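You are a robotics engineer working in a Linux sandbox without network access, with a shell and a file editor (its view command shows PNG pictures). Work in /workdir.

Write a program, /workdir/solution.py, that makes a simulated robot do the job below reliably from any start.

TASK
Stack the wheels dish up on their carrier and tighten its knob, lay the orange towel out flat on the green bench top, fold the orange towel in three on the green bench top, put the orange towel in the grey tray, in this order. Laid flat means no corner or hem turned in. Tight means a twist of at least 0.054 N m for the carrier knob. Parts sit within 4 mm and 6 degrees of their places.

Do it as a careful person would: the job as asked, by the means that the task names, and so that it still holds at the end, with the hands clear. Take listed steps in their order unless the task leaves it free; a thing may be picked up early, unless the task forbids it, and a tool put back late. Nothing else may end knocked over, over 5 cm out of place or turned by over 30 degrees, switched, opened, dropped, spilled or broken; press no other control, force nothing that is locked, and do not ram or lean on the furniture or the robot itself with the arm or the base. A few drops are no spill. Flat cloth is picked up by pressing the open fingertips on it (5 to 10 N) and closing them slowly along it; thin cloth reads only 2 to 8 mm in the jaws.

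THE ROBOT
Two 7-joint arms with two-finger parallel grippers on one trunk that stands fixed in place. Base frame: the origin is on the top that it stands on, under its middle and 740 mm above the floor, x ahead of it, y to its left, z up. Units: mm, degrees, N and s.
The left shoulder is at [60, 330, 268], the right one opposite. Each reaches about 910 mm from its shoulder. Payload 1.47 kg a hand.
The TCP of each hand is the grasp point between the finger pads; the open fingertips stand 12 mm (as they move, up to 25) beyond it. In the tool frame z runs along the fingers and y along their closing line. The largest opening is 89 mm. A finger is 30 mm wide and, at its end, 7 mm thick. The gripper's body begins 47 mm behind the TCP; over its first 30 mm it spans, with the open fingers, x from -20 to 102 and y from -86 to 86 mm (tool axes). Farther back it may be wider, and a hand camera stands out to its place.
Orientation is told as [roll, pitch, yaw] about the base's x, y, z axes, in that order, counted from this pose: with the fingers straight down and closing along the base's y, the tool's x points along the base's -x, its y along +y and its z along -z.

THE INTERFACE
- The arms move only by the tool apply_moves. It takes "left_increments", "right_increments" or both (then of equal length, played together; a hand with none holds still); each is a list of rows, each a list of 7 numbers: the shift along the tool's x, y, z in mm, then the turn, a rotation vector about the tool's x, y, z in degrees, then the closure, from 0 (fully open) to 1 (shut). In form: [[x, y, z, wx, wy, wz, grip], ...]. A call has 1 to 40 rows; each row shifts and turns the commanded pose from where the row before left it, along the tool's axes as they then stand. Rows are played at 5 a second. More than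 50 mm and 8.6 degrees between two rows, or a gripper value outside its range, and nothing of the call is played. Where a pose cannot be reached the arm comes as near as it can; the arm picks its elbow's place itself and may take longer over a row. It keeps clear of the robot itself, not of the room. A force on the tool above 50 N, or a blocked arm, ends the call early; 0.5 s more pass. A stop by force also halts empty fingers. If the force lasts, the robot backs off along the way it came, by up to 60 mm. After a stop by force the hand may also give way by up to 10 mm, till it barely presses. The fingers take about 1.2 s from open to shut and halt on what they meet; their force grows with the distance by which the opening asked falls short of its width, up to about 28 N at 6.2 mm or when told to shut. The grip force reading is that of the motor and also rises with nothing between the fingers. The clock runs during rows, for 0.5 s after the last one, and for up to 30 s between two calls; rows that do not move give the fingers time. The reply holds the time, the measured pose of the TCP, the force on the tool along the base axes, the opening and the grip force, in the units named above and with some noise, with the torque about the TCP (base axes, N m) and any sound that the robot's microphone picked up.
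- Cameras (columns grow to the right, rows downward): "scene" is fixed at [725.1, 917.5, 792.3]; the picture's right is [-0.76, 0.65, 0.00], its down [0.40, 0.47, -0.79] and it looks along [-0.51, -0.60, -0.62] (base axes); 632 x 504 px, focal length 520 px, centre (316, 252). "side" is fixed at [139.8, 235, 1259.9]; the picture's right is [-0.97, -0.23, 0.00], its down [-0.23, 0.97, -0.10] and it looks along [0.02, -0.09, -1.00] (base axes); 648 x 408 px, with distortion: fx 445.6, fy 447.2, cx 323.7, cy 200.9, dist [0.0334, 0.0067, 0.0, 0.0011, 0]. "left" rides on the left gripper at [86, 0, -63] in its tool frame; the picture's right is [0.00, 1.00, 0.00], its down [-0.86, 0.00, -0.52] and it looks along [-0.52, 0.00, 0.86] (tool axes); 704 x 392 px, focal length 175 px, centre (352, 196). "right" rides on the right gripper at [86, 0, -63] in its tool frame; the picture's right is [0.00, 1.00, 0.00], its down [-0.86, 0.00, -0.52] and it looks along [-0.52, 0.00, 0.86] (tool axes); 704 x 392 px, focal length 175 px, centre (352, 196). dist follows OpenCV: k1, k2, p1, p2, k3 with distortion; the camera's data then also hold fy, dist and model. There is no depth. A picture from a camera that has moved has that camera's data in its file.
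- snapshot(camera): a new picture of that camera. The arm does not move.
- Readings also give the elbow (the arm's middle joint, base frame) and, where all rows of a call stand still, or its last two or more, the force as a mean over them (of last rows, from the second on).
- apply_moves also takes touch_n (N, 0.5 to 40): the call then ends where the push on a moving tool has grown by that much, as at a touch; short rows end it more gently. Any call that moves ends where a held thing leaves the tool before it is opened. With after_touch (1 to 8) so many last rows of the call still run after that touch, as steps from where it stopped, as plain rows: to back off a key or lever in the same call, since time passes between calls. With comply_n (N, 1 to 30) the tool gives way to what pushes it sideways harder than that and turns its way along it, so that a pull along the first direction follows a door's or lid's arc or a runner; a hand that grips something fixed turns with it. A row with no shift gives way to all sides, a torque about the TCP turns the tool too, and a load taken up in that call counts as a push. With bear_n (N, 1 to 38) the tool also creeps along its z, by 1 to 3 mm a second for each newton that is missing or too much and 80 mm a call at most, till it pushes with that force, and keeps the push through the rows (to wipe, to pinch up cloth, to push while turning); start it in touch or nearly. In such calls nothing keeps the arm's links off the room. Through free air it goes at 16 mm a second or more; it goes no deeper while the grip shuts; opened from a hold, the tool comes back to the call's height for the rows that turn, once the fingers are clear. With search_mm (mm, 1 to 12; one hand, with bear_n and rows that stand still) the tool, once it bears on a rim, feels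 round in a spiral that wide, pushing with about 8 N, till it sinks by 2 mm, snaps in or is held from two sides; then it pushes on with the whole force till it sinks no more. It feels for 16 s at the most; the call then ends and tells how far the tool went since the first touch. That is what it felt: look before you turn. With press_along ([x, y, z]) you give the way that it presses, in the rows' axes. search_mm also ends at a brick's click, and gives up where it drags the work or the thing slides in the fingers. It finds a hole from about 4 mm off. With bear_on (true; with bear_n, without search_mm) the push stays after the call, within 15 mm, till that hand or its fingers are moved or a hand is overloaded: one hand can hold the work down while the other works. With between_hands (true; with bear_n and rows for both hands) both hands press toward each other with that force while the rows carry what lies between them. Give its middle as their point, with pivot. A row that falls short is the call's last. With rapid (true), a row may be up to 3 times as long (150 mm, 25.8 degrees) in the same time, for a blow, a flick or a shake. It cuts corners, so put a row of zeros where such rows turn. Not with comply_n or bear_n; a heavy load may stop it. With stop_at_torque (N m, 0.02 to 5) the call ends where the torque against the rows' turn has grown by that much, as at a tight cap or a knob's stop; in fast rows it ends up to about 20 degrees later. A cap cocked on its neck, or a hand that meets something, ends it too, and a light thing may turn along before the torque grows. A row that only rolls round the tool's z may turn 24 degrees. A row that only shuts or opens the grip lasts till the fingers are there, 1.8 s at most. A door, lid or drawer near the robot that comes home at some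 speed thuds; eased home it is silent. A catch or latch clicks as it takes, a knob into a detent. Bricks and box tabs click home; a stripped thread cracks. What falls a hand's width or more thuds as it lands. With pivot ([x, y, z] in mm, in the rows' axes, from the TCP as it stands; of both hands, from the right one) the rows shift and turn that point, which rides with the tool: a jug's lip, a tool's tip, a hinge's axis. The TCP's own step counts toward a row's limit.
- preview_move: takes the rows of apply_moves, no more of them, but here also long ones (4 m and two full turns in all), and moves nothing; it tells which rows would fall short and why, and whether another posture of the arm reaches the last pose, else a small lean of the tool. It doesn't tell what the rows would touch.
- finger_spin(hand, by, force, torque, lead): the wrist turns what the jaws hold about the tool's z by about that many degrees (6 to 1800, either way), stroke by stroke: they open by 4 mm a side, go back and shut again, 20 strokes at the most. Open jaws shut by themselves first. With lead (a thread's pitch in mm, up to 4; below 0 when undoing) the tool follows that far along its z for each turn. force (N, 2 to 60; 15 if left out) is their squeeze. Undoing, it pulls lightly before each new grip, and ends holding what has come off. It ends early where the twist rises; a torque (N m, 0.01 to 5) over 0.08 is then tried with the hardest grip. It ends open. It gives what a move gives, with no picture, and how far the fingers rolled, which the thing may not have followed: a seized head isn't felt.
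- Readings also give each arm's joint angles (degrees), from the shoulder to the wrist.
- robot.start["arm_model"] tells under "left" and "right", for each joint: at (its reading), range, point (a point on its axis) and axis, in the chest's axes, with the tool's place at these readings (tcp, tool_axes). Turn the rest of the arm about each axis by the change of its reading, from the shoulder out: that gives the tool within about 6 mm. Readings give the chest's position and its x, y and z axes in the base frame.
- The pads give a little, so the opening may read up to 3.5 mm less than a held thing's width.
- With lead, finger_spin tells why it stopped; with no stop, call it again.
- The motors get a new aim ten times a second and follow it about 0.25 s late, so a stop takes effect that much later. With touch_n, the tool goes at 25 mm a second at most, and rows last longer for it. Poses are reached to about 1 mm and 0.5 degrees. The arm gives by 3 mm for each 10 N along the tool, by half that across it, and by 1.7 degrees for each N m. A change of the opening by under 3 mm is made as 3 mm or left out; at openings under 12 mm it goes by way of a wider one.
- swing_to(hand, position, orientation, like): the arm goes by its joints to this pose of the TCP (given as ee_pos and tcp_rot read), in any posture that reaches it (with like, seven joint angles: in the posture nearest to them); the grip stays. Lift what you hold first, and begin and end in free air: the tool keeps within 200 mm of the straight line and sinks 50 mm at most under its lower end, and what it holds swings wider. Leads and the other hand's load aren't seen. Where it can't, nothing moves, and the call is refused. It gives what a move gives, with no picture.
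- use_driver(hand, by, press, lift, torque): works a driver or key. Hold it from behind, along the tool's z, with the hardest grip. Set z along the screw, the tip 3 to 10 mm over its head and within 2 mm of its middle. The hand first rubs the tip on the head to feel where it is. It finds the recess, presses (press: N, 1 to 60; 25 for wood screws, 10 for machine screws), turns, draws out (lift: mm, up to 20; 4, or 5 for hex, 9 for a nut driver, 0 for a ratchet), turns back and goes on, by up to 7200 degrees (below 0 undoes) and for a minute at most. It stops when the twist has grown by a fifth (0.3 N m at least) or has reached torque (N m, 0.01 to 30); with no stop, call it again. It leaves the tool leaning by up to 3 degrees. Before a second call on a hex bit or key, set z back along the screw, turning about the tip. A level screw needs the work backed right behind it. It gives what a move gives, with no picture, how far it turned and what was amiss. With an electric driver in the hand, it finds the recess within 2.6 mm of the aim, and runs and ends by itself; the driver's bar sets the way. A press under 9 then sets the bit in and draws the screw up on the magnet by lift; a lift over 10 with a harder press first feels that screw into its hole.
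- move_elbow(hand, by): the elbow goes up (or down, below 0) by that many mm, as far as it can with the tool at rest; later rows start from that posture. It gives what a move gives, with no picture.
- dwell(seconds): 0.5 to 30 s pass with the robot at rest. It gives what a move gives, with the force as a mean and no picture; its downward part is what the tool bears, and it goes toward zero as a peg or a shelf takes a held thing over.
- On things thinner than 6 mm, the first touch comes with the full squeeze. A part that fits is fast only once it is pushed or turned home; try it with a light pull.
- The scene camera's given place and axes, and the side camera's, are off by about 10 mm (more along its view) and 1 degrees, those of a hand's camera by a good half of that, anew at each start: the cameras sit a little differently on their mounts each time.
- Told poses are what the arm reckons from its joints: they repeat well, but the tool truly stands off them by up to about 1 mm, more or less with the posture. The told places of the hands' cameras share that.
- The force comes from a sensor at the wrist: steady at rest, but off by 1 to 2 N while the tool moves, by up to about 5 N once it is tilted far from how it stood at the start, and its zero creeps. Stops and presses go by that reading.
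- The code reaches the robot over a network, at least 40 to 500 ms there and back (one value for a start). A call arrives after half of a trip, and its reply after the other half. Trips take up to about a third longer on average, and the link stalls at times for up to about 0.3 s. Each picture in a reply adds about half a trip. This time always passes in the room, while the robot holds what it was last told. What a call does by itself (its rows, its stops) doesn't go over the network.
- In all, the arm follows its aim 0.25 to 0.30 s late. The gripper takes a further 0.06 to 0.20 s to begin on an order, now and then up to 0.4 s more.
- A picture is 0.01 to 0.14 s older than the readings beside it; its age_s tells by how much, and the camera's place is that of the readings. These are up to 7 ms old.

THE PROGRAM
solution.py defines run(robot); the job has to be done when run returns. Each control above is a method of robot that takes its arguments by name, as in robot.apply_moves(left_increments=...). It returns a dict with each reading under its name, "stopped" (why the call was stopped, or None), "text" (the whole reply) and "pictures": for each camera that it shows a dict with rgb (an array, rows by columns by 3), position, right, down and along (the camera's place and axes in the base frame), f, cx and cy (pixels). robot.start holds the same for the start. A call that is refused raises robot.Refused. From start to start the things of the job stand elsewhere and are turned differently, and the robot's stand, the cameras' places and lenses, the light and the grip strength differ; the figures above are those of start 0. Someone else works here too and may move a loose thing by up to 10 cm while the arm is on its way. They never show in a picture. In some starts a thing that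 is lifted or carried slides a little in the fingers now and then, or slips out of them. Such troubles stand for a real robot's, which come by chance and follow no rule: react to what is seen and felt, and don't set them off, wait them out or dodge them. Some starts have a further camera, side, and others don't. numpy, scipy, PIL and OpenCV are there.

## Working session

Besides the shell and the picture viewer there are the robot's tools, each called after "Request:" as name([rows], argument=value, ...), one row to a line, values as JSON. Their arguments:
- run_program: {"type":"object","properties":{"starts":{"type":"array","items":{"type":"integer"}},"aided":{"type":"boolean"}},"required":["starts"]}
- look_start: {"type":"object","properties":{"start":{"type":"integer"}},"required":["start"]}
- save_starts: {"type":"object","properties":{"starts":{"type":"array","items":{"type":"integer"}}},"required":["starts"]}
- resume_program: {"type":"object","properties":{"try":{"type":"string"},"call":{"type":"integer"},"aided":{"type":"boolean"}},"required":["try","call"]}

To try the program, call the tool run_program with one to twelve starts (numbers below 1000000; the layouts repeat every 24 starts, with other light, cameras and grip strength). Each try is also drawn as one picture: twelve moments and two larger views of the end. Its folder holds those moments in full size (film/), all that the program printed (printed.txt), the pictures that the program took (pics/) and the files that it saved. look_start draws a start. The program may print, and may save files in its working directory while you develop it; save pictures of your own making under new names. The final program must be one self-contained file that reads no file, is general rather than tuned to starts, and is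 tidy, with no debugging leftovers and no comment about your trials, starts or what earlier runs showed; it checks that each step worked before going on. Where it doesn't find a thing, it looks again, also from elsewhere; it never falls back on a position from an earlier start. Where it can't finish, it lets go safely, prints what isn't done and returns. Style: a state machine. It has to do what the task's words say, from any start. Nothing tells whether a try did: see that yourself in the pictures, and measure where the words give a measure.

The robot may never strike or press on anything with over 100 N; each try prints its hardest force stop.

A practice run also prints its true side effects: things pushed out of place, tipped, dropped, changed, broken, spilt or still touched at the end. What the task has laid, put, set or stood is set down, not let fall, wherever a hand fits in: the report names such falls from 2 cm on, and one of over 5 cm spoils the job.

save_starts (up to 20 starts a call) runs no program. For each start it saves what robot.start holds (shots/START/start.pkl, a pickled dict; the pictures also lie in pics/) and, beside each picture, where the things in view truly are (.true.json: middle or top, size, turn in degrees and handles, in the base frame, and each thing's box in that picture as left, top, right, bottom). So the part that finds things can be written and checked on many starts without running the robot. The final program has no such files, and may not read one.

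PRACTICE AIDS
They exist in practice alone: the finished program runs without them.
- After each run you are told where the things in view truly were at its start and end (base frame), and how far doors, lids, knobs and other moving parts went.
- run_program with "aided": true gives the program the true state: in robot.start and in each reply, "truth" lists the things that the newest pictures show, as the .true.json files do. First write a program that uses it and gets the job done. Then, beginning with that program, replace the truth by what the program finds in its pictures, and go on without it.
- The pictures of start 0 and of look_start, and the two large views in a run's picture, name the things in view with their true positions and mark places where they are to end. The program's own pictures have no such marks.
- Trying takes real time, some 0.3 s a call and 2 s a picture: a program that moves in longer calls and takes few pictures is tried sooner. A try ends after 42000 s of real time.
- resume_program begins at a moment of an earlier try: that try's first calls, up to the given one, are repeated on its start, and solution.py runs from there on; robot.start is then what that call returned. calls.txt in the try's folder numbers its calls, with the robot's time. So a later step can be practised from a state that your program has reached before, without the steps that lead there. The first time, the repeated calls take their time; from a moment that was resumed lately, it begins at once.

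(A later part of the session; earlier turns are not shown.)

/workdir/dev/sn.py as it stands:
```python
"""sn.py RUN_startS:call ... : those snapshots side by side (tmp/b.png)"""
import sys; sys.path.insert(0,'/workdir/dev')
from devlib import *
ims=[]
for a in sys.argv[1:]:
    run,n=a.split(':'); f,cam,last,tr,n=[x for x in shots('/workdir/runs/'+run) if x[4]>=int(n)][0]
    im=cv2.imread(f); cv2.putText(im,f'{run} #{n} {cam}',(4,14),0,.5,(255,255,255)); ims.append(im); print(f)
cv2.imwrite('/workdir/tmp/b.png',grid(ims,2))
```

Request:
run_program(starts=[104,105,106,108,109,110,111,112,114,115,121,124], aided=true)

```text
start 104: the program ran to its end; ended at 911 s after 376 calls; force stops 0; side effects: none; picture: runs/020_start104/film.png
truly, at the start (base frame, mm): wheel carrier middle [385.0, 269.0, 64.0], turned 102.0 degrees; dish wheel middle [173.0, 243.0, 13.0], turned -146.0 degrees; dish wheel middle [397.0, 411.0, 13.0], turned -78.0 degrees; dish wheel middle [203.0, 357.0, 13.0], turned 71.0 degrees; dish wheel middle [274.0, 103.0, 13.0], turned -97.0 degrees; carrier knob middle [153.0, 171.0, 9.0], turned -180.0 degrees; orange towel middle [339.0, -73.0, 14.0], its own corners [[258.0, -155.0, 4.0], [234.0, -62.0, 1.0], [480.0, -51.0, 1.0], [414.0, -189.0, 1.0]], 43% lying open; green bench top top [180.0, -20.0, 0.0], turned 90.0 degrees; grey tray top [332.0, -366.0, 4.0], turned 82.0 degrees; grey tray middle [332.0, -366.0, 13.0], turned 82.0 degrees
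truly, at the end (base frame, mm): wheel carrier middle [383.0, 269.0, 64.0], turned 90.0 degrees; dish wheel middle [383.0, 270.0, 105.0], turned -157.0 degrees; dish wheel middle [383.0, 270.0, 27.0], turned -90.0 degrees; dish wheel middle [383.0, 270.0, 53.0], turned 60.0 degrees; dish wheel middle [383.0, 270.0, 79.0], turned -87.0 degrees; carrier knob middle [383.0, 269.0, 126.0], turned 158.0 degrees; orange towel middle [323.0, -10.0, 3.0], its own corners [[139.0, -122.0, 2.0], [155.0, 127.0, 1.0], [494.0, 38.0, 2.0], [476.0, -132.0, 1.0]], 93% lying open; green bench top top [180.0, -20.0, 0.0], turned 90.0 degrees; grey tray top [332.0, -366.0, 4.0], turned 82.0 degrees; grey tray middle [332.0, -366.0, 13.0], turned 82.0 degrees

start 105: the program ran to its end; ended at 737 s after 353 calls; force stops 0; side effects: none; picture: runs/020_start105/film.png
truly, at the start (base frame, mm): wheel carrier middle [344.0, 340.0, 64.0], turned -38.0 degrees; dish wheel middle [314.0, 104.0, 13.0], turned -18.0 degrees; dish wheel middle [501.0, 162.0, 13.0], turned -23.0 degrees; dish wheel middle [461.0, 73.0, 13.0], turned 79.0 degrees; dish wheel middle [215.0, 207.0, 13.0], turned 64.0 degrees; carrier knob middle [248.0, 19.0, 9.0], turned 81.0 degrees; orange towel middle [301.0, -174.0, 16.0], its own corners [[257.0, -247.0, 1.0], [229.0, -150.0, 1.0], [427.0, -162.0, 1.0], [375.0, -291.0, 1.0]], 37% lying open; green bench top top [180.0, -120.0, 0.0], turned 90.0 degrees; grey tray top [303.0, -460.0, 4.0], turned 77.0 degrees
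truly, at the end (base frame, mm): wheel carrier middle [343.0, 339.0, 64.0], turned -50.0 degrees; dish wheel middle [342.0, 340.0, 79.0], turned -30.0 degrees; dish wheel middle [342.0, 340.0, 53.0], turned -35.0 degrees; dish wheel middle [343.0, 340.0, 105.0], turned 62.0 degrees; dish wheel middle [342.0, 339.0, 27.0], turned 63.0 degrees; carrier knob middle [343.0, 339.0, 126.0], turned -49.0 degrees; orange towel middle [301.0, -462.0, 8.0], its own corners [[397.0, -555.0, 21.0], [164.0, -467.0, 9.0], [217.0, -366.0, 6.0], [436.0, -495.0, 6.0]], 36% lying open; green bench top top [180.0, -120.0, 0.0], turned 90.0 degrees; grey tray top [303.0, -460.0, 4.0], turned 77.0 degrees; grey tray middle [303.0, -460.0, 13.0], turned 77.0 degrees

start 106: the program ran to its end; ended at 455 s after 226 calls; force stops 0; side effects: none; picture: runs/020_start106/film.png
truly, at the start (base frame, mm): wheel carrier middle [314.0, -74.0, 64.0], turned 18.0 degrees; dish wheel middle [460.0, -14.0, 13.0], turned -151.0 degrees; dish wheel middle [161.0, 174.0, 13.0], turned -10.0 degrees; dish wheel middle [311.0, 78.0, 13.0], turned -50.0 degrees; dish wheel middle [83.0, 80.0, 13.0], turned 122.0 degrees; carrier knob middle [406.0, 182.0, 9.0], turned -40.0 degrees; orange towel middle [340.0, -302.0, 17.0], its own corners [[316.0, -372.0, 1.0], [247.0, -277.0, 1.0], [495.0, -272.0, 1.0], [403.0, -429.0, 14.0]], 36% lying open; green bench top top [180.0, -220.0, 0.0], turned 90.0 degrees; grey tray top [308.0, -615.0, 4.0], turned 111.0 degrees; grey tray middle [308.0, -615.0, 13.0], turned 111.0 degrees
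truly, at the end (base frame, mm): wheel carrier middle [313.0, -74.0, 64.0], turned -4.0 degrees; dish wheel middle [313.0, -74.0, 53.0], turned 175.0 degrees; dish wheel middle [313.0, -75.0, 79.0], turned -31.0 degrees; dish wheel middle [312.0, -74.0, 27.0], turned -93.0 degrees; dish wheel middle [313.0, -75.0, 105.0], turned 101.0 degrees; carrier knob middle [313.0, -74.0, 126.0], turned 26.0 degrees; orange towel middle [310.0, -629.0, 9.0], its own corners [[170.0, -624.0, 5.0], [410.0, -534.0, 6.0], [427.0, -585.0, 11.0], [221.0, -726.0, 5.0]], 33% lying open; green bench top top [180.0, -220.0, 0.0], turned 90.0 degrees; grey tray top [308.0, -615.0, 4.0], turned 111.0 degrees; grey tray middle [308.0, -615.0, 13.0], turned 111.0 degrees

start 108: the program ran to its end; ended at 914 s after 384 calls; force stops 0; side effects: none; picture: runs/020_start108/film.png
truly, at the start (base frame, mm): wheel carrier middle [103.0, -188.0, 64.0], turned 147.0 degrees; dish wheel middle [487.0, 12.0, 13.0], turned 143.0 degrees; dish wheel middle [351.0, 277.0, 13.0], turned 60.0 degrees; dish wheel middle [467.0, 114.0, 13.0], turned 1.0 degrees; dish wheel middle [203.0, 97.0, 13.0], turned -126.0 degrees; carrier knob middle [321.0, -97.0, 9.0], turned -14.0 degrees; orange towel middle [350.0, -281.0, 14.0], its own corners [[249.0, -380.0, 1.0], [257.0, -306.0, 1.0], [497.0, -196.0, 1.0], [455.0, -385.0, 1.0]], 43% lying open; green bench top top [180.0, -220.0, 0.0], turned 90.0 degrees; grey tray top [204.0, -606.0, 4.0], turned 105.0 degrees; grey tray middle [204.0, -606.0, 13.0], turned 105.0 degrees
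truly, at the end (base frame, mm): wheel carrier middle [104.0, -186.0, 64.0], turned 146.0 degrees; dish wheel middle [104.0, -187.0, 53.0], turned 160.0 degrees; dish wheel middle [104.0, -186.0, 105.0], turned 61.0 degrees; dish wheel middle [105.0, -186.0, 79.0], turned 3.0 degrees; dish wheel middle [105.0, -186.0, 27.0], turned 17.0 degrees; carrier knob middle [104.0, -186.0, 126.0], turned 2.0 degrees; orange towel middle [404.0, 8.0, 5.0], its own corners [[260.0, 154.0, 8.0], [440.0, 173.0, 1.0], [437.0, -140.0, 11.0], [319.0, -129.0, 1.0]], 73% lying open; green bench top top [180.0, -220.0, 0.0], turned 90.0 degrees; grey tray top [204.0, -606.0, 4.0], turned 105.0 degrees; grey tray middle [204.0, -606.0, 13.0], turned 105.0 degrees

start 109: the program ran to its end; ended at 502 s after 234 calls; force stops 0; side effects: none; picture: runs/020_start109/film.png
truly, at the start (base frame, mm): wheel carrier middle [464.0, 24.0, 64.0], turned -158.0 degrees; dish wheel middle [441.0, 208.0, 13.0], turned -109.0 degrees; dish wheel middle [149.0, 162.0, 13.0], turned 136.0 degrees; dish wheel middle [165.0, -70.0, 13.0], turned -64.0 degrees; dish wheel middle [280.0, 218.0, 13.0], turned -10.0 degrees; carrier knob middle [306.0, 1.0, 9.0], turned -109.0 degrees; orange towel middle [285.0, -279.0, 18.0], its own corners [[206.0, -377.0, 1.0], [206.0, -268.0, 1.0], [430.0, -231.0, 2.0], [366.0, -371.0, 2.0]], 34% lying open; green bench top top [180.0, -220.0, 0.0], turned 90.0 degrees; grey tray top [334.0, -504.0, 4.0], turned 79.0 degrees; grey tray middle [334.0, -504.0, 13.0], turned 79.0 degrees
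truly, at the end (base frame, mm): wheel carrier middle [462.0, 21.0, 64.0], turned 179.0 degrees; dish wheel middle [462.0, 21.0, 27.0], turned -131.0 degrees; dish wheel middle [463.0, 22.0, 105.0], turned 112.0 degrees; dish wheel middle [463.0, 21.0, 79.0], turned -87.0 degrees; dish wheel middle [463.0, 21.0, 53.0], turned -33.0 degrees; carrier knob middle [462.0, 21.0, 126.0], turned 76.0 degrees; orange towel middle [310.0, -491.0, 10.0], its own corners [[217.0, -404.0, 17.0], [445.0, -491.0, 9.0], [398.0, -581.0, 5.0], [202.0, -498.0, 5.0]], 31% lying open; green bench top top [180.0, -220.0, 0.0], turned 90.0 degrees; grey tray top [334.0, -504.0, 4.0], turned 79.0 degrees; grey tray middle [334.0, -504.0, 13.0], turned 79.0 degrees

start 110: the program ran to its end; ended at 488 s after 251 calls; force stops 0; side effects: none; picture: runs/020_start110/film.png
truly, at the start (base frame, mm): wheel carrier middle [204.0, -80.0, 64.0], turned 125.0 degrees; dish wheel middle [389.0, 33.0, 13.0], turned -143.0 degrees; dish wheel middle [485.0, 49.0, 13.0], turned 61.0 degrees; dish wheel middle [103.0, 46.0, 13.0], turned 128.0 degrees; dish wheel middle [202.0, 193.0, 13.0], turned 82.0 degrees; carrier knob middle [350.0, 205.0, 9.0], turned 18.0 degrees; orange towel middle [266.0, -286.0, 15.0], its own corners [[221.0, -344.0, 1.0], [170.0, -252.0, 1.0], [435.0, -252.0, 1.0], [299.0, -427.0, 1.0]], 42% lying open; green bench top top [180.0, -220.0, 0.0], turned 90.0 degrees; grey tray top [302.0, -621.0, 4.0], turned 63.0 degrees; grey tray middle [302.0, -621.0, 13.0], turned 63.0 degrees
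truly, at the end (base frame, mm): wheel carrier middle [205.0, -77.0, 64.0], turned 87.0 degrees; dish wheel middle [205.0, -77.0, 27.0], turned -159.0 degrees; dish wheel middle [204.0, -77.0, 79.0], turned 23.0 degrees; dish wheel middle [205.0, -77.0, 105.0], turned 90.0 degrees; dish wheel middle [205.0, -77.0, 53.0], turned 44.0 degrees; carrier knob middle [205.0, -77.0, 126.0], turned 56.0 degrees; orange towel middle [288.0, -622.0, 8.0], its own corners [[219.0, -504.0, 5.0], [412.0, -664.0, 20.0], [360.0, -744.0, 5.0], [161.0, -584.0, 5.0]], 34% lying open; green bench top top [180.0, -220.0, 0.0], turned 90.0 degrees; grey tray top [301.0, -620.0, 4.0], turned 63.0 degrees; grey tray middle [301.0, -620.0, 13.0], turned 63.0 degrees

start 111: the program ran to its end; ended at 481 s after 230 calls; force stops 0; side effects: none; picture: runs/020_start111/film.png
truly, at the start (base frame, mm): wheel carrier middle [371.0, 210.0, 64.0], turned -95.0 degrees; dish wheel middle [263.0, 99.0, 13.0], turned 64.0 degrees; dish wheel middle [417.0, 39.0, 13.0], turned -107.0 degrees; dish wheel middle [47.0, 112.0, 13.0], turned -126.0 degrees; dish wheel middle [147.0, 8.0, 13.0], turned 47.0 degrees; carrier knob middle [229.0, 25.0, 9.0], turned -174.0 degrees; orange towel middle [313.0, -204.0, 17.0], its own corners [[302.0, -294.0, 1.0], [219.0, -233.0, 1.0], [415.0, -74.0, 1.0], [402.0, -297.0, 1.0]], 39% lying open; green bench top top [180.0, -120.0, 0.0], turned 90.0 degrees; grey tray top [333.0, -469.0, 4.0], turned 106.0 degrees; grey tray middle [333.0, -469.0, 13.0], turned 106.0 degrees
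truly, at the end (base frame, mm): wheel carrier middle [373.0, 208.0, 64.0], turned -102.0 degrees; dish wheel middle [373.0, 208.0, 27.0], turned 58.0 degrees; dish wheel middle [372.0, 208.0, 53.0], turned -114.0 degrees; dish wheel middle [373.0, 208.0, 105.0], turned -175.0 degrees; dish wheel middle [373.0, 208.0, 79.0], turned 40.0 degrees; carrier knob middle [373.0, 208.0, 126.0], turned 47.0 degrees; orange towel middle [336.0, -470.0, 8.0], its own corners [[201.0, -463.0, 19.0], [419.0, -369.0, 7.0], [477.0, -469.0, 5.0], [244.0, -558.0, 5.0]], 33% lying open; green bench top top [180.0, -120.0, 0.0], turned 90.0 degrees; grey tray top [333.0, -469.0, 4.0], turned 106.0 degrees; grey tray middle [333.0, -469.0, 13.0], turned 106.0 degrees

start 112: the program ran to its end; ended at 648 s after 285 calls; force stops 0; side effects: none; picture: runs/020_start112/film.png
truly, at the start (base frame, mm): wheel carrier middle [273.0, 118.0, 64.0], turned 174.0 degrees; dish wheel middle [376.0, 146.0, 13.0], turned 117.0 degrees; dish wheel middle [111.0, 148.0, 13.0], turned 115.0 degrees; dish wheel middle [391.0, 258.0, 13.0], turned 171.0 degrees; dish wheel middle [235.0, 271.0, 13.0], turned 29.0 degrees; carrier knob middle [305.0, 295.0, 9.0], turned -177.0 degrees; orange towel middle [272.0, -52.0, 18.0], its own corners [[221.0, -161.0, 23.0], [183.0, -71.0, 1.0], [388.0, 66.0, 1.0], [327.0, -77.0, 3.0]], 38% lying open; green bench top top [180.0, -20.0, 0.0], turned 90.0 degrees; grey tray top [336.0, -381.0, 4.0], turned 94.0 degrees; grey tray middle [336.0, -381.0, 13.0], turned 94.0 degrees
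truly, at the end (base frame, mm): wheel carrier middle [271.0, 120.0, 64.0], turned 146.0 degrees; dish wheel middle [271.0, 120.0, 27.0], turned 126.0 degrees; dish wheel middle [270.0, 120.0, 53.0], turned 87.0 degrees; dish wheel middle [270.0, 120.0, 79.0], turned 143.0 degrees; dish wheel middle [270.0, 121.0, 105.0], turned 7.0 degrees; carrier knob middle [271.0, 120.0, 126.0], turned -99.0 degrees; orange towel middle [340.0, -383.0, 8.0], its own corners [[473.0, -437.0, 5.0], [219.0, -454.0, 6.0], [212.0, -350.0, 7.0], [451.0, -297.0, 6.0]], 37% lying open; green bench top top [180.0, -20.0, 0.0], turned 90.0 degrees; grey tray top [336.0, -381.0, 4.0], turned 94.0 degrees; grey tray middle [336.0, -381.0, 13.0], turned 94.0 degrees

start 114: the program ran to its end; ended at 905 s after 502 calls; force stops 0; side effects: none; picture: runs/020_start114/film.png
truly, at the start (base frame, mm): wheel carrier middle [250.0, 306.0, 64.0], turned 151.0 degrees; dish wheel middle [448.0, 383.0, 13.0], turned 97.0 degrees; dish wheel middle [445.0, 555.0, 13.0], turned 169.0 degrees; dish wheel middle [417.0, 466.0, 13.0], turned -106.0 degrees; dish wheel middle [151.0, 604.0, 13.0], turned -32.0 degrees; carrier knob middle [154.0, 419.0, 9.0], turned -125.0 degrees; orange towel middle [357.0, 130.0, 13.0], its own corners [[251.0, 24.0, 1.0], [254.0, 136.0, 1.0], [518.0, 213.0, 1.0], [425.0, 101.0, 26.0]], 42% lying open; green bench top top [180.0, 180.0, 0.0], turned 90.0 degrees; grey tray top [265.0, -128.0, 4.0], turned 94.0 degrees; grey tray middle [265.0, -128.0, 13.0], turned 94.0 degrees
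truly, at the end (base frame, mm): wheel carrier middle [247.0, 307.0, 64.0], turned 152.0 degrees; dish wheel middle [248.0, 307.0, 27.0], turned 101.0 degrees; dish wheel middle [247.0, 308.0, 79.0], turned -122.0 degrees; dish wheel middle [247.0, 307.0, 53.0], turned -147.0 degrees; dish wheel middle [248.0, 305.0, 111.0], turned -28.0 degrees; carrier knob middle [100.0, 254.0, 9.0], turned -114.0 degrees; orange towel middle [357.0, 130.0, 13.0], its own corners [[251.0, 24.0, 1.0], [254.0, 136.0, 1.0], [518.0, 213.0, 1.0], [425.0, 101.0, 26.0]], 42% lying open; green bench top top [180.0, 180.0, 0.0], turned 90.0 degrees; grey tray top [265.0, -128.0, 4.0], turned 94.0 degrees

start 115: the program ran to its end; ended at 921 s after 392 calls; force stops 0; side effects: none; picture: runs/020_start115/film.png
truly, at the start (base frame, mm): wheel carrier middle [271.0, 59.0, 64.0], turned 132.0 degrees; dish wheel middle [511.0, 117.0, 13.0], turned 156.0 degrees; dish wheel middle [313.0, 324.0, 13.0], turned 135.0 degrees; dish wheel middle [115.0, 223.0, 13.0], turned 29.0 degrees; dish wheel middle [400.0, 27.0, 13.0], turned 126.0 degrees; carrier knob middle [215.0, 162.0, 9.0], turned -162.0 degrees; orange towel middle [361.0, -149.0, 16.0], its own corners [[301.0, -225.0, 1.0], [275.0, -125.0, 1.0], [490.0, -141.0, 2.0], [407.0, -275.0, 1.0]], 40% lying open; green bench top top [180.0, -120.0, 0.0], turned 90.0 degrees; grey tray top [245.0, -521.0, 4.0], turned 95.0 degrees; grey tray middle [245.0, -521.0, 13.0], turned 95.0 degrees
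truly, at the end (base frame, mm): wheel carrier middle [272.0, 59.0, 64.0], turned 77.0 degrees; dish wheel middle [272.0, 58.0, 53.0], turned 102.0 degrees; dish wheel middle [272.0, 58.0, 79.0], turned 81.0 degrees; dish wheel middle [273.0, 59.0, 105.0], turned -25.0 degrees; dish wheel middle [273.0, 58.0, 27.0], turned 90.0 degrees; carrier knob middle [272.0, 59.0, 126.0], turned -107.0 degrees; orange towel middle [398.0, -204.0, 5.0], its own corners [[263.0, -250.0, 6.0], [454.0, -98.0, 13.0], [522.0, -140.0, 3.0], [333.0, -311.0, 1.0]], 36% lying open; green bench top top [180.0, -120.0, 0.0], turned 90.0 degrees; grey tray top [245.0, -521.0, 4.0], turned 95.0 degrees; grey tray middle [245.0, -521.0, 13.0], turned 95.0 degrees

start 121: the program ran to its end; ended at 918 s after 387 calls; force stops 0; side effects: none; picture: runs/020_start121/film.png
truly, at the start (base frame, mm): wheel carrier middle [231.0, -99.0, 64.0], turned -47.0 degrees; dish wheel middle [333.0, 155.0, 13.0], turned 85.0 degrees; dish wheel middle [434.0, 123.0, 13.0], turned -82.0 degrees; dish wheel middle [215.0, 229.0, 13.0], turned -97.0 degrees; dish wheel middle [295.0, 25.0, 13.0], turned 66.0 degrees; carrier knob middle [103.0, 29.0, 9.0], turned -46.0 degrees; orange towel middle [263.0, -284.0, 16.0], its own corners [[250.0, -377.0, 1.0], [193.0, -308.0, 1.0], [409.0, -216.0, 1.0], [299.0, -373.0, 1.0]], 32% lying open; green bench top top [180.0, -220.0, 0.0], turned 90.0 degrees; grey tray top [206.0, -526.0, 4.0], turned 98.0 degrees; grey tray middle [206.0, -526.0, 13.0], turned 98.0 degrees
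truly, at the end (base frame, mm): wheel carrier middle [234.0, -94.0, 64.0], turned -131.0 degrees; dish wheel middle [235.0, -94.0, 53.0], turned 1.0 degrees; dish wheel middle [234.0, -95.0, 79.0], turned -162.0 degrees; dish wheel middle [234.0, -95.0, 105.0], turned 172.0 degrees; dish wheel middle [234.0, -94.0, 27.0], turned -18.0 degrees; carrier knob middle [234.0, -94.0, 126.0], turned -39.0 degrees; orange towel middle [375.0, 13.0, 11.0], its own corners [[432.0, 109.0, 1.0], [508.0, 55.0, 1.0], [398.0, -30.0, 1.0], [239.0, -37.0, 1.0]], 46% lying open; green bench top top [180.0, -220.0, 0.0], turned 90.0 degrees; grey tray top [206.0, -526.0, 4.0], turned 98.0 degrees; grey tray middle [206.0, -526.0, 13.0], turned 98.0 degrees

start 124: the program ran to its end; ended at 512 s after 273 calls; force stops 0; side effects: none; picture: runs/020_start124/film.png
truly, at the start (base frame, mm): wheel carrier middle [255.0, -54.0, 64.0], turned 163.0 degrees; dish wheel middle [375.0, -88.0, 13.0], turned 176.0 degrees; dish wheel middle [414.0, 238.0, 13.0], turned 67.0 degrees; dish wheel middle [114.0, -20.0, 13.0], turned 115.0 degrees; dish wheel middle [382.0, 45.0, 13.0], turned 124.0 degrees; carrier knob middle [497.0, 39.0, 9.0], turned 114.0 degrees; orange towel middle [309.0, -283.0, 18.0], its own corners [[263.0, -345.0, 1.0], [210.0, -261.0, 1.0], [409.0, -270.0, 1.0], [319.0, -315.0, 6.0]], 30% lying open; green bench top top [180.0, -220.0, 0.0], turned 90.0 degrees; grey tray top [194.0, -545.0, 4.0], turned 95.0 degrees; grey tray middle [194.0, -545.0, 13.0], turned 95.0 degrees
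truly, at the end (base frame, mm): wheel carrier middle [254.0, -53.0, 64.0], turned 163.0 degrees; dish wheel middle [254.0, -53.0, 27.0], turned 175.0 degrees; dish wheel middle [254.0, -52.0, 105.0], turned 66.0 degrees; dish wheel middle [254.0, -52.0, 53.0], turned 114.0 degrees; dish wheel middle [254.0, -52.0, 79.0], turned 123.0 degrees; carrier knob middle [254.0, -53.0, 126.0], turned -109.0 degrees; orange towel middle [215.0, -560.0, 9.0], its own corners [[89.0, -509.0, 6.0], [337.0, -503.0, 17.0], [298.0, -605.0, 5.0], [97.0, -627.0, 5.0]], 32% lying open; green bench top top [180.0, -220.0, 0.0], turned 90.0 degrees; grey tray top [194.0, -545.0, 4.0], turned 95.0 degrees; grey tray middle [194.0, -545.0, 13.0], turned 95.0 degrees
```

```bash
cd /workdir; python3 dev/tale.py 020 104 105 106 108 109 110 111 112 114 115 121 124
```

```text
104 {BRING_OVER_ROD: stopped in row 11 (left hand): the held thing left the} @371.4 41 |#177 s170 80 |#205 s219 80 |#217 s178 81 |#235 s208 80 |#249 s172 79 |#269 s176 80 |#282 s181 80 |#297 one s0 50 |#307 s287 80 |#323 s204 89 (34) d45 92 (32) d45 {Not done: lay the towel out flat, fold the towel in three, put the tow}
105 @276.8 38 |#142 s193 89 (19) d45 92 (24) d25 93 (25) d45 93 (20) d45 94 (22) |#239 s241 97 (4) d45 98 (3) d45 99 (-2) FOLD#302 33 263x118 SC#316 w10.1 32 261x118 SC#329 w6.3 w5.9 STOW#339 270x136 35 {The job is done.}
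106 @246.4 37 |#141 s207 96 (8) d45 97 (-1) FOLD#186 33 262x118 SC#203 w6.8 w6.4 STOW#215 264x116 31 {The job is done.}
108 {CHECK_CARRIER: no loose wheel is in view} {CHECK_CARRIER: the knob is not in view} @412.5 42 |#236 s187 63 |#257 s154 73 |#270 s181 74 |#285 s162 73 |#297 s184 74 |#308 s165 70 |#320 s127 71 |#335 s172 69 |#348 one s0 43 |#359 s263 72 {Not done: lay the towel out flat, fold the towel in three, put the tow}
109 @279.7 33 |#143 s171 92 (42) d45 97 (-2) FOLD#180 33 260x118 SC#189 w11.2 32 258x120 SC#201 w11.2 30 238x123 SC#211 w8.1 w8.1 STOW#219 253x130 31 {The job is done.}
110 @263.6 42 |#152 s227 95 (8) d20 96 (-1) FOLD#197 33 273x124 SC#209 w10.8 32 265x125 SC#222 w10.3 30 257x117 SC#232 w7.6 w7.2 STOW#240 265x125 33 {The job is done.}
111 @272.8 39 |#144 s227 94 (13) d45 97 (-2) FOLD#192 33 261x117 SC#208 w7.1 w6.8 STOW#219 261x125 32 {The job is done.}
112 @319.4 37 |#151 s218 89 (30) d10 |#175 s218 95 (8) d15 97 (4) d45 97 (4) d30 97 (1) FOLD#252 33 263x118 SC#262 w7.2 w7.2 STOW#274 266x141 37 {The job is done.}
114 {CHECK_CARRIER: no loose wheel is in view} {PICK_PART: the wheel is not where it was} {BRING_OVER_ROD: stopped in row 11 (right hand): the held thing left th} {CHECK_CARRIER: no loose wheel is in view} {PICK_PART: the wheel is not where it was} {CHECK_CARRIER: no loose wheel is in view} {CHECK_CARRIER: no loose wheel is in view} {SURVEY: the right arm fell short of its goal} {CHECK_CARRIER: no loose wheel is in view} {CHECK_CARRIER: no loose wheel is in view} {PICK_PART: the wheel is not where it was} {CHECK_CARRIER: no loose wheel is in view} {CHECK_CARRIER: no loose wheel is in view} {SURVEY: the right arm fell short of its goal} {CHECK_CARRIER: no loose wheel is in view} {CHECK_CARRIER: no loose wheel is in view} {PICK_PART: the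 wheel is not where it was} {CHECK_CARRIER: no loose wheel is in view} {CHECK_CARRIER: no loose wheel is in view} {PICK_PART: the wheel is not where it was} {CHECK_CARRIER: no loose wheel is in view} {Not done: stack the wheels, tighten the knob, lay the towel out flat, }
115 {BRING_OVER_ROD: stopped in row 5 (left hand): the held thing left the } @444.8 39 |#195 s195 90 (17) d45 94 (20) d45 92 (20) d20 94 (20) d35 94 (21) |#317 s235 96 (7) d45 98 (-2) FOLD#363 34 276x125 SC#375 w3.6 {Not done: put the towel in the tray}
121 @318.4 31 |#151 s231 70 |#173 s227 79 |#186 s295 {LAY_TOWEL: an arm fell short with the towel} 73 |#220 s212 93 (15) d15 96 (-3) FOLD#264 32 258x119 SC#275 w10.8 32 256x117 SC#290 w6.4 w5.2 30 252x124 SC#302 w6.4 w6.0 STOW#313 {STOW_TOWEL: stopped in row 2 (right hand): the arm was blocked (forear} 16 129x124 |#335 onemiss 16 |#345 one s0 34 |#368 s188 {Not done: lay the towel out flat, fold the towel in three, put the tow}
124 @242.7 31 |#139 s174 67 |#162 s231 93 (10) d40 97 (-1) FOLD#197 32 261x117 SC#208 w5.9 w4.9 30 254x116 SC#224 w5.9 w5.2 29 252x122 SC#237 w5.9 w5.9 STOW#248 263x124 31 {The job is done.}
```

```bash
cd /workdir; grep -v "DEV knob\|DEV slid" runs/020_start114/log.txt | cut -c1-150 | sed -n 1,90p
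```

```text
DEV SURVEY 0 0.0 0 None
DEV CHECK_CARRIER 25 36.0 0 [249.75910084 305.47180503]
DEV unwind right -48
DEV PICK_PART 29 46.4 0 [248.18308683 307.22180819]
DEV BRING_OVER_ROD 36 57.3 0 [248.18308683 307.22180819]
DEV SET_ASIDE 38 61.5 0 [248.18308683 307.22180819]
DEV CHECK_CARRIER 44 73.7 0 [248.18308683 307.22180819]
DEV PICK_PART 46 75.7 0 [250.21003976 305.96287712]
DEV BRING_OVER_ROD 53 84.4 0 [250.21003976 305.96287712]
DEV THREAD_WHEEL 56 88.8 0 [250.62767129 305.51171553]
DEV CHECK_CARRIER 61 108.4 0 [250.62767129 305.51171553]
DEV PICK_PART 63 109.8 1 [248.6064985  305.53034278]
DEV BRING_OVER_ROD 71 118.5 1 [248.6064985  305.53034278]
DEV THREAD_WHEEL 75 124.5 1 [249.13278985 305.23149853]
DEV CHECK_CARRIER 79 133.6 1 [249.13278985 305.23149853]
DEV PICK_PART 81 134.8 2 [248.51090476 305.52672252]
DEV BRING_OVER_ROD 88 144.2 2 [248.51090476 305.52672252]
DEV THREAD_WHEEL 91 150.7 2 [249.15767516 305.05909388]
DEV CHECK_CARRIER 94 164.3 2 [249.15767516 305.05909388]
DEV PICK_PART 96 165.5 3 [248.25897955 304.84604348]
DEV BRING_OVER_ROD 103 175.3 3 [248.25897955 304.84604348]
DEV THREAD_WHEEL 106 182.6 3 [248.63146875 305.09476185]
DEV CHECK_CARRIER 109 193.6 3 [248.63146875 305.09476185]
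CHECK_CARRIER: no loose wheel is in view
DEV FREE_HANDS 111 195.1 0 [247.1232816 306.7454256]
DEV SURVEY 114 199.0 0 [247.1232816 306.7454256]
DEV make way left 25
DEV CHECK_CARRIER 132 224.0 0 [246.78474023 306.6717628 ]
DEV unwind left -98
DEV PICK_PART 136 235.6 4 [247.03440852 306.89531043]
DEV bore [-1.1  0.1] 0.44
DEV SET_ASIDE 143 242.9 4 [247.03440852 306.89531043]
DEV CHECK_CARRIER 147 254.5 4 [247.03440852 306.89531043]
DEV PICK_PART 149 257.2 0 [246.66686826 306.93178662]
PICK_PART: the wheel is not where it was
DEV FREE_HANDS 151 259.4 0 [246.66686826 306.93178662]
DEV SURVEY 154 263.7 0 [246.66686826 306.93178662]
DEV CHECK_CARRIER 160 269.7 0 [247.06568774 306.63524551]
DEV PICK_PART 162 272.3 4 [247.13799582 306.58142835]
DEV bore [-0.7 -0. ] 0.37
DEV BRING_OVER_ROD 171 285.1 4 [247.13799582 306.58142835]
DEV make way left 12
BRING_OVER_ROD: stopped in row 11 (right hand): the held thing left the tool; the commanded pose is now the measured one
DEV FREE_HANDS 173 289.8 4 [247.13799582 306.58142835]
DEV SURVEY 176 294.4 4 [247.13799582 306.58142835]
DEV unwind left -79
DEV CHECK_CARRIER 186 343.8 4 [246.66882516 306.36292978]
CHECK_CARRIER: no loose wheel is in view
DEV FREE_HANDS 189 351.7 0 [244.87464817 308.9478072 ]
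DEV SURVEY 192 355.3 0 [244.87464817 308.9478072 ]
DEV make way left 26
DEV CHECK_CARRIER 214 383.9 0 [246.82780207 306.20959234]
DEV PICK_PART 217 386.8 0 [245.01715236 309.06738099]
DEV unwind left -98
PICK_PART: the wheel is not where it was
DEV FREE_HANDS 221 397.2 0 [245.01715236 309.06738099]
DEV SURVEY 224 402.2 0 [245.01715236 309.06738099]
DEV CHECK_CARRIER 230 407.6 0 [247.12023904 306.74177124]
CHECK_CARRIER: no loose wheel is in view
DEV FREE_HANDS 233 415.7 0 [245.28165933 308.86113748]
DEV SURVEY 236 420.0 0 [245.28165933 308.86113748]
DEV CHECK_CARRIER 244 428.0 0 [246.66570938 306.63477138]
CHECK_CARRIER: no loose wheel is in view
DEV FREE_HANDS 247 436.4 0 [245.39295371 309.16145432]
DEV SURVEY 250 439.9 0 [245.39295371 309.16145432]
DEV make way left 26
SURVEY: the right arm fell short of its goal
DEV FREE_HANDS 267 464.0 0 [246.90319413 306.26899172]
DEV SURVEY 270 467.6 0 [246.90319413 306.26899172]
DEV unwind left -98
DEV CHECK_CARRIER 280 523.5 0 [247.10536743 306.8214336 ]
CHECK_CARRIER: no loose wheel is in view
DEV FREE_HANDS 283 530.9 0 [245.43343568 309.02273325]
DEV SURVEY 286 535.2 0 [245.43343568 309.02273325]
DEV CHECK_CARRIER 292 540.3 0 [246.75599677 306.63407163]
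CHECK_CARRIER: no loose wheel is in view
DEV FREE_HANDS 295 547.9 0 [245.54827749 309.28871318]
DEV SURVEY 298 551.5 0 [245.54827749 309.28871318]
DEV make way left 25
DEV CHECK_CARRIER 319 579.0 0 [246.79515981 306.28233314]
DEV PICK_PART 321 580.9 0 [245.15691055 308.89925451]
DEV unwind left -78
PICK_PART: the wheel is not where it was
DEV FREE_HANDS 325 590.8 0 [245.15691055 308.89925451]
DEV SURVEY 328 595.0 0 [245.15691055 308.89925451]
DEV unwind right -52
DEV CHECK_CARRIER 336 605.0 0 [246.91079842 306.85069433]
CHECK_CARRIER: no loose wheel is in view
DEV FREE_HANDS 339 613.2 3 [245.1152877  309.54448421]
DEV SURVEY 342 616.8 3 [245.1152877  309.54448421]
```

View /workdir/runs/020_start114/film.png

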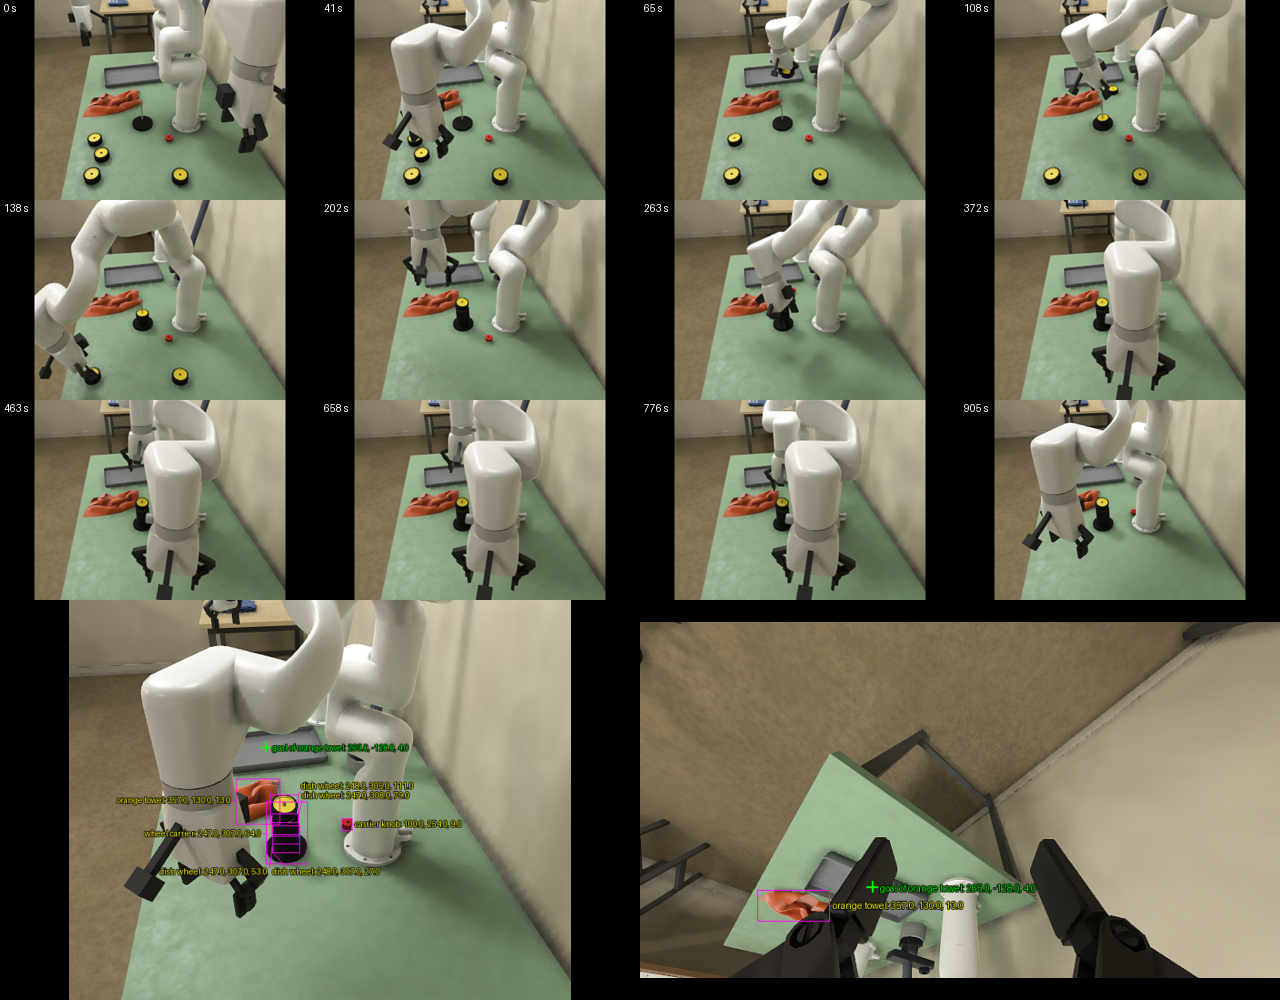

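```bash
cd /workdir; python3 dev/show.py 020_start114 96 111 lrt | cut -c1-420; python3 dev/show.py 020_start114 53 62 lr | cut -c1-260; python3 dev/show.py 020_start114 88 94 lr | cut -c1-260;  python3 dev/sn.py 020_start114:110 020_start114:105 020_start114:148 020_start114:135
```

```text
96 snap camera=left [('carrier', '[248 305 64]', 0, 151.0), ('h wheel', '[248 305 27]', 0, 67.0), ('h wheel', '[248 305 79]', 0, 169.0), ('h wheel', '[248 305 53]', 0, 166.0), ('h wheel', '[151 604 13]', 0, -32.0), ('er knob', '[154 419 9]', 0, -125.0)] 
97 t=169 apply_ left=9 rapid=True |l [160.5 606.2 71.8] [0 -22 -157] w88.8 F[0.3 0.1 -0.5] Tz-0.01 g0  
98 snap camera=left [('carrier', '[248 305 64]', 0, 151.0), ('h wheel', '[248 305 27]', 0, 67.0), ('h wheel', '[248 305 79]', 0, 169.0), ('h wheel', '[248 305 53]', 0, 166.0), ('h wheel', '[151 604 13]', 0, -32.0), ('er knob', '[154 419 9]', 0, -125.0)] 
99 t=170 apply_ left=2 |l [158.2 606.2 54.9] [0 -22 -157] w88.8 F[0.2 0.0 -0.3] Tz-0.02 g0  
100 t=172 apply_ left=5 touch_n=4.0 |l [157.8 605.9 30.0] [0 -22 -157] w88.8 F[0.2 0.0 -0.3] Tz-0.01 g0  
101 t=174 apply_ left=1 |l [157.1 606.5 30.0] [0 -22 -157] w55.4 F[0.2 0.0 -0.1] Tz-0.02 g20  
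102 snap camera=left [('carrier', '[248 305 64]', 0, 151.0), ('h wheel', '[248 305 27]', 0, 67.0), ('h wheel', '[248 305 79]', 0, 169.0), ('h wheel', '[248 305 53]', 0, 166.0), ('h wheel', '[151 604 13]', 0, -32.0), ('er knob', '[154 419 9]', 0, -125.0)] 
103 t=175 apply_ left=3 |l [157.5 606.7 80.4] [0 -22 -157] w55.4 F[0.2 0.0 -0.8] Tz-0.02 g19  
104 t=182 apply_ left=28 |l [255.6 307.8 180.6] [0 -22 -158] w55.4 F[0.2 0.2 -0.6] Tz-0.01 g20  
105 snap camera=left [('carrier', '[248 305 64]', 0, 151.0), ('h wheel', '[248 305 27]', 0, 67.0), ('h wheel', '[248 305 79]', 0, 169.0), ('h wheel', '[248 305 53]', 0, 166.0), ('h wheel', '[249 305 163]', 0, -32.0), ('er knob', '[154 419 9]', 0, -125.0)] 
106 t=183 apply_ left=2 |l [255.9 308.0 161.8] [0 -22 -158] w55.4 F[0.1 0.0 -0.6] Tz0.0 g20  
107 t=185 apply_ left=10 touch_n=4.0 |l [256.4 307.9 137.6] [0 -22 -158] w55.4 F[0.2 0.1 -0.7] Tz-0.02 g19 stopped in row 10 (left hand): the force on the tool changed by as muc 
108 t=192 apply_ left=5 bear_n=8.0 search_mm=5.0 |l [249.3 304.5 116.8] [0 -22 -158] w58.7 F[0.5 -0.1 0.0] Tz-0.02 g19 stopped in row 5 (left hand): it sank and bears again, or is held from the left tool went since the first touch: [-4.0, -2.4, -8.2]
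109 t=194 apply_ left=4 |l [248.7 304.2 181.5] [0 -22 -157] w77.9 F[0.2 0.0 -0.2] Tz-0.01 g0  
110 t=195 apply_ left=4 rapid=True |l [357.4 289.8 205.2] [-0 -0 -158] w77.9 F[-0.1 0.0 0.2] Tz0.0 g0  
111 snap camera=left [('carrier', '[247 307 64]', 0, 152.0), ('h wheel', '[248 307 27]', 0, 101.0), ('h wheel', '[247 308 79]', 1, -122.0), ('h wheel', '[247 307 53]', 1, -147.0), ('h wheel', '[248 305 111]', 15, -28.0), ('er knob', '[154 419 9]', 0, -125.0)] 
53 t=84 apply_ left=3 |l [450.9 388.4 79.6] [0 -22 -122] w56.4 F[0.6 -0.1 -0.7] Tz-0.04 g20  
54 t=88 apply_ left=14 |l [256.1 310.3 180.4] [0 -22 -150] w56.4 F[0.3 0.1 -0.8] Tz-0.02 g19  
55 snap camera=left  
56 t=89 apply_ left=2 |l [257.0 310.4 162.2] [0 -22 -150] w56.4 F[0.4 0.2 -0.5] Tz0.01 g20  
57 t=92 apply_ left=10 touch_n=4.0 |l [256.7 310.0 136.0] [0 -22 -150] w56.4 F[0.3 0.1 -0.5] Tz-0.01 g20 stopped in row 10 (left hand): the force on the tool changed by as muc 
58 t=103 apply_ left=5 bear_n=8.0 search_mm=5.0 |l [254.4 308.7 74.4] [-0 -20 -150] w56.4 F[4.7 2.4 2.5] Tz-0.01 g20  the left tool went since the first touch: [0.1, 0.8, -50.4]
59 t=104 apply_ left=6 touch_n=10.0 |l [253.5 308.4 47.1] [-0 -20 -150] w56.4 F[3.4 2.2 1.2] Tz0.0 g20  
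60 t=106 apply_ left=5 touch_n=4.0 |l [253.0 307.9 44.0] [-0 -20 -150] w56.4 F[2.6 0.2 -0.5] Tz-0.01 g20 stopped in row 5 (left hand): the force on the tool changed by as much 
61 t=108 apply_ left=7 |l [251.1 307.9 180.3] [-0 -20 -150] w77.5 F[0.4 0.2 -0.7] Tz-0.01 g0  
62 t=110 apply_ left=3 rapid=True |l [355.5 291.1 204.9] [0 -0 -150] w77.5 F[-0.1 0.2 -0.5] Tz-0.01 g0  
88 t=144 apply_ left=3 |l [450.3 558.0 78.3] [0 -22 -157] w56.1 F[0.1 0.1 -1.0] Tz-0.01 g20  
89 t=150 apply_ left=24 |l [255.6 308.2 180.8] [0 -22 -157] w56.1 F[0.3 0.2 -0.8] Tz0.0 g19  
90 snap camera=left  
91 t=151 apply_ left=2 |l [256.2 308.2 162.0] [0 -22 -157] w56.1 F[0.1 0.2 -0.7] Tz0.01 g20  
92 t=154 apply_ left=10 touch_n=4.0 |l [256.1 307.9 134.6] [0 -22 -157] w56.1 F[0.2 0.3 -0.8] Tz0.0 g19 stopped in row 10 (left hand): the force on the tool changed by as muc 
93 t=162 apply_ left=5 bear_n=8.0 search_mm=5.0 |l [253.8 307.4 94.7] [0 -21 -157] w56.1 F[0.9 0.6 -0.5] Tz0.0 g19 stopped in row 5 (left hand): it sank and bears again, or is held from the left tool went since the first touch: [-0.4, 0.7, -28.9]
94 t=164 apply_ left=5 |l [253.4 307.2 181.1] [0 -21 -157] w78.5 F[0.5 0.1 -0.6] Tz-0.03 g0  
/workdir/runs/020_start114/pics/136_left.png
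/workdir/runs/020_start114/pics/129_left.png
/workdir/runs/020_start114/pics/178_left.png
/workdir/runs/020_start114/pics/164_left.png
```

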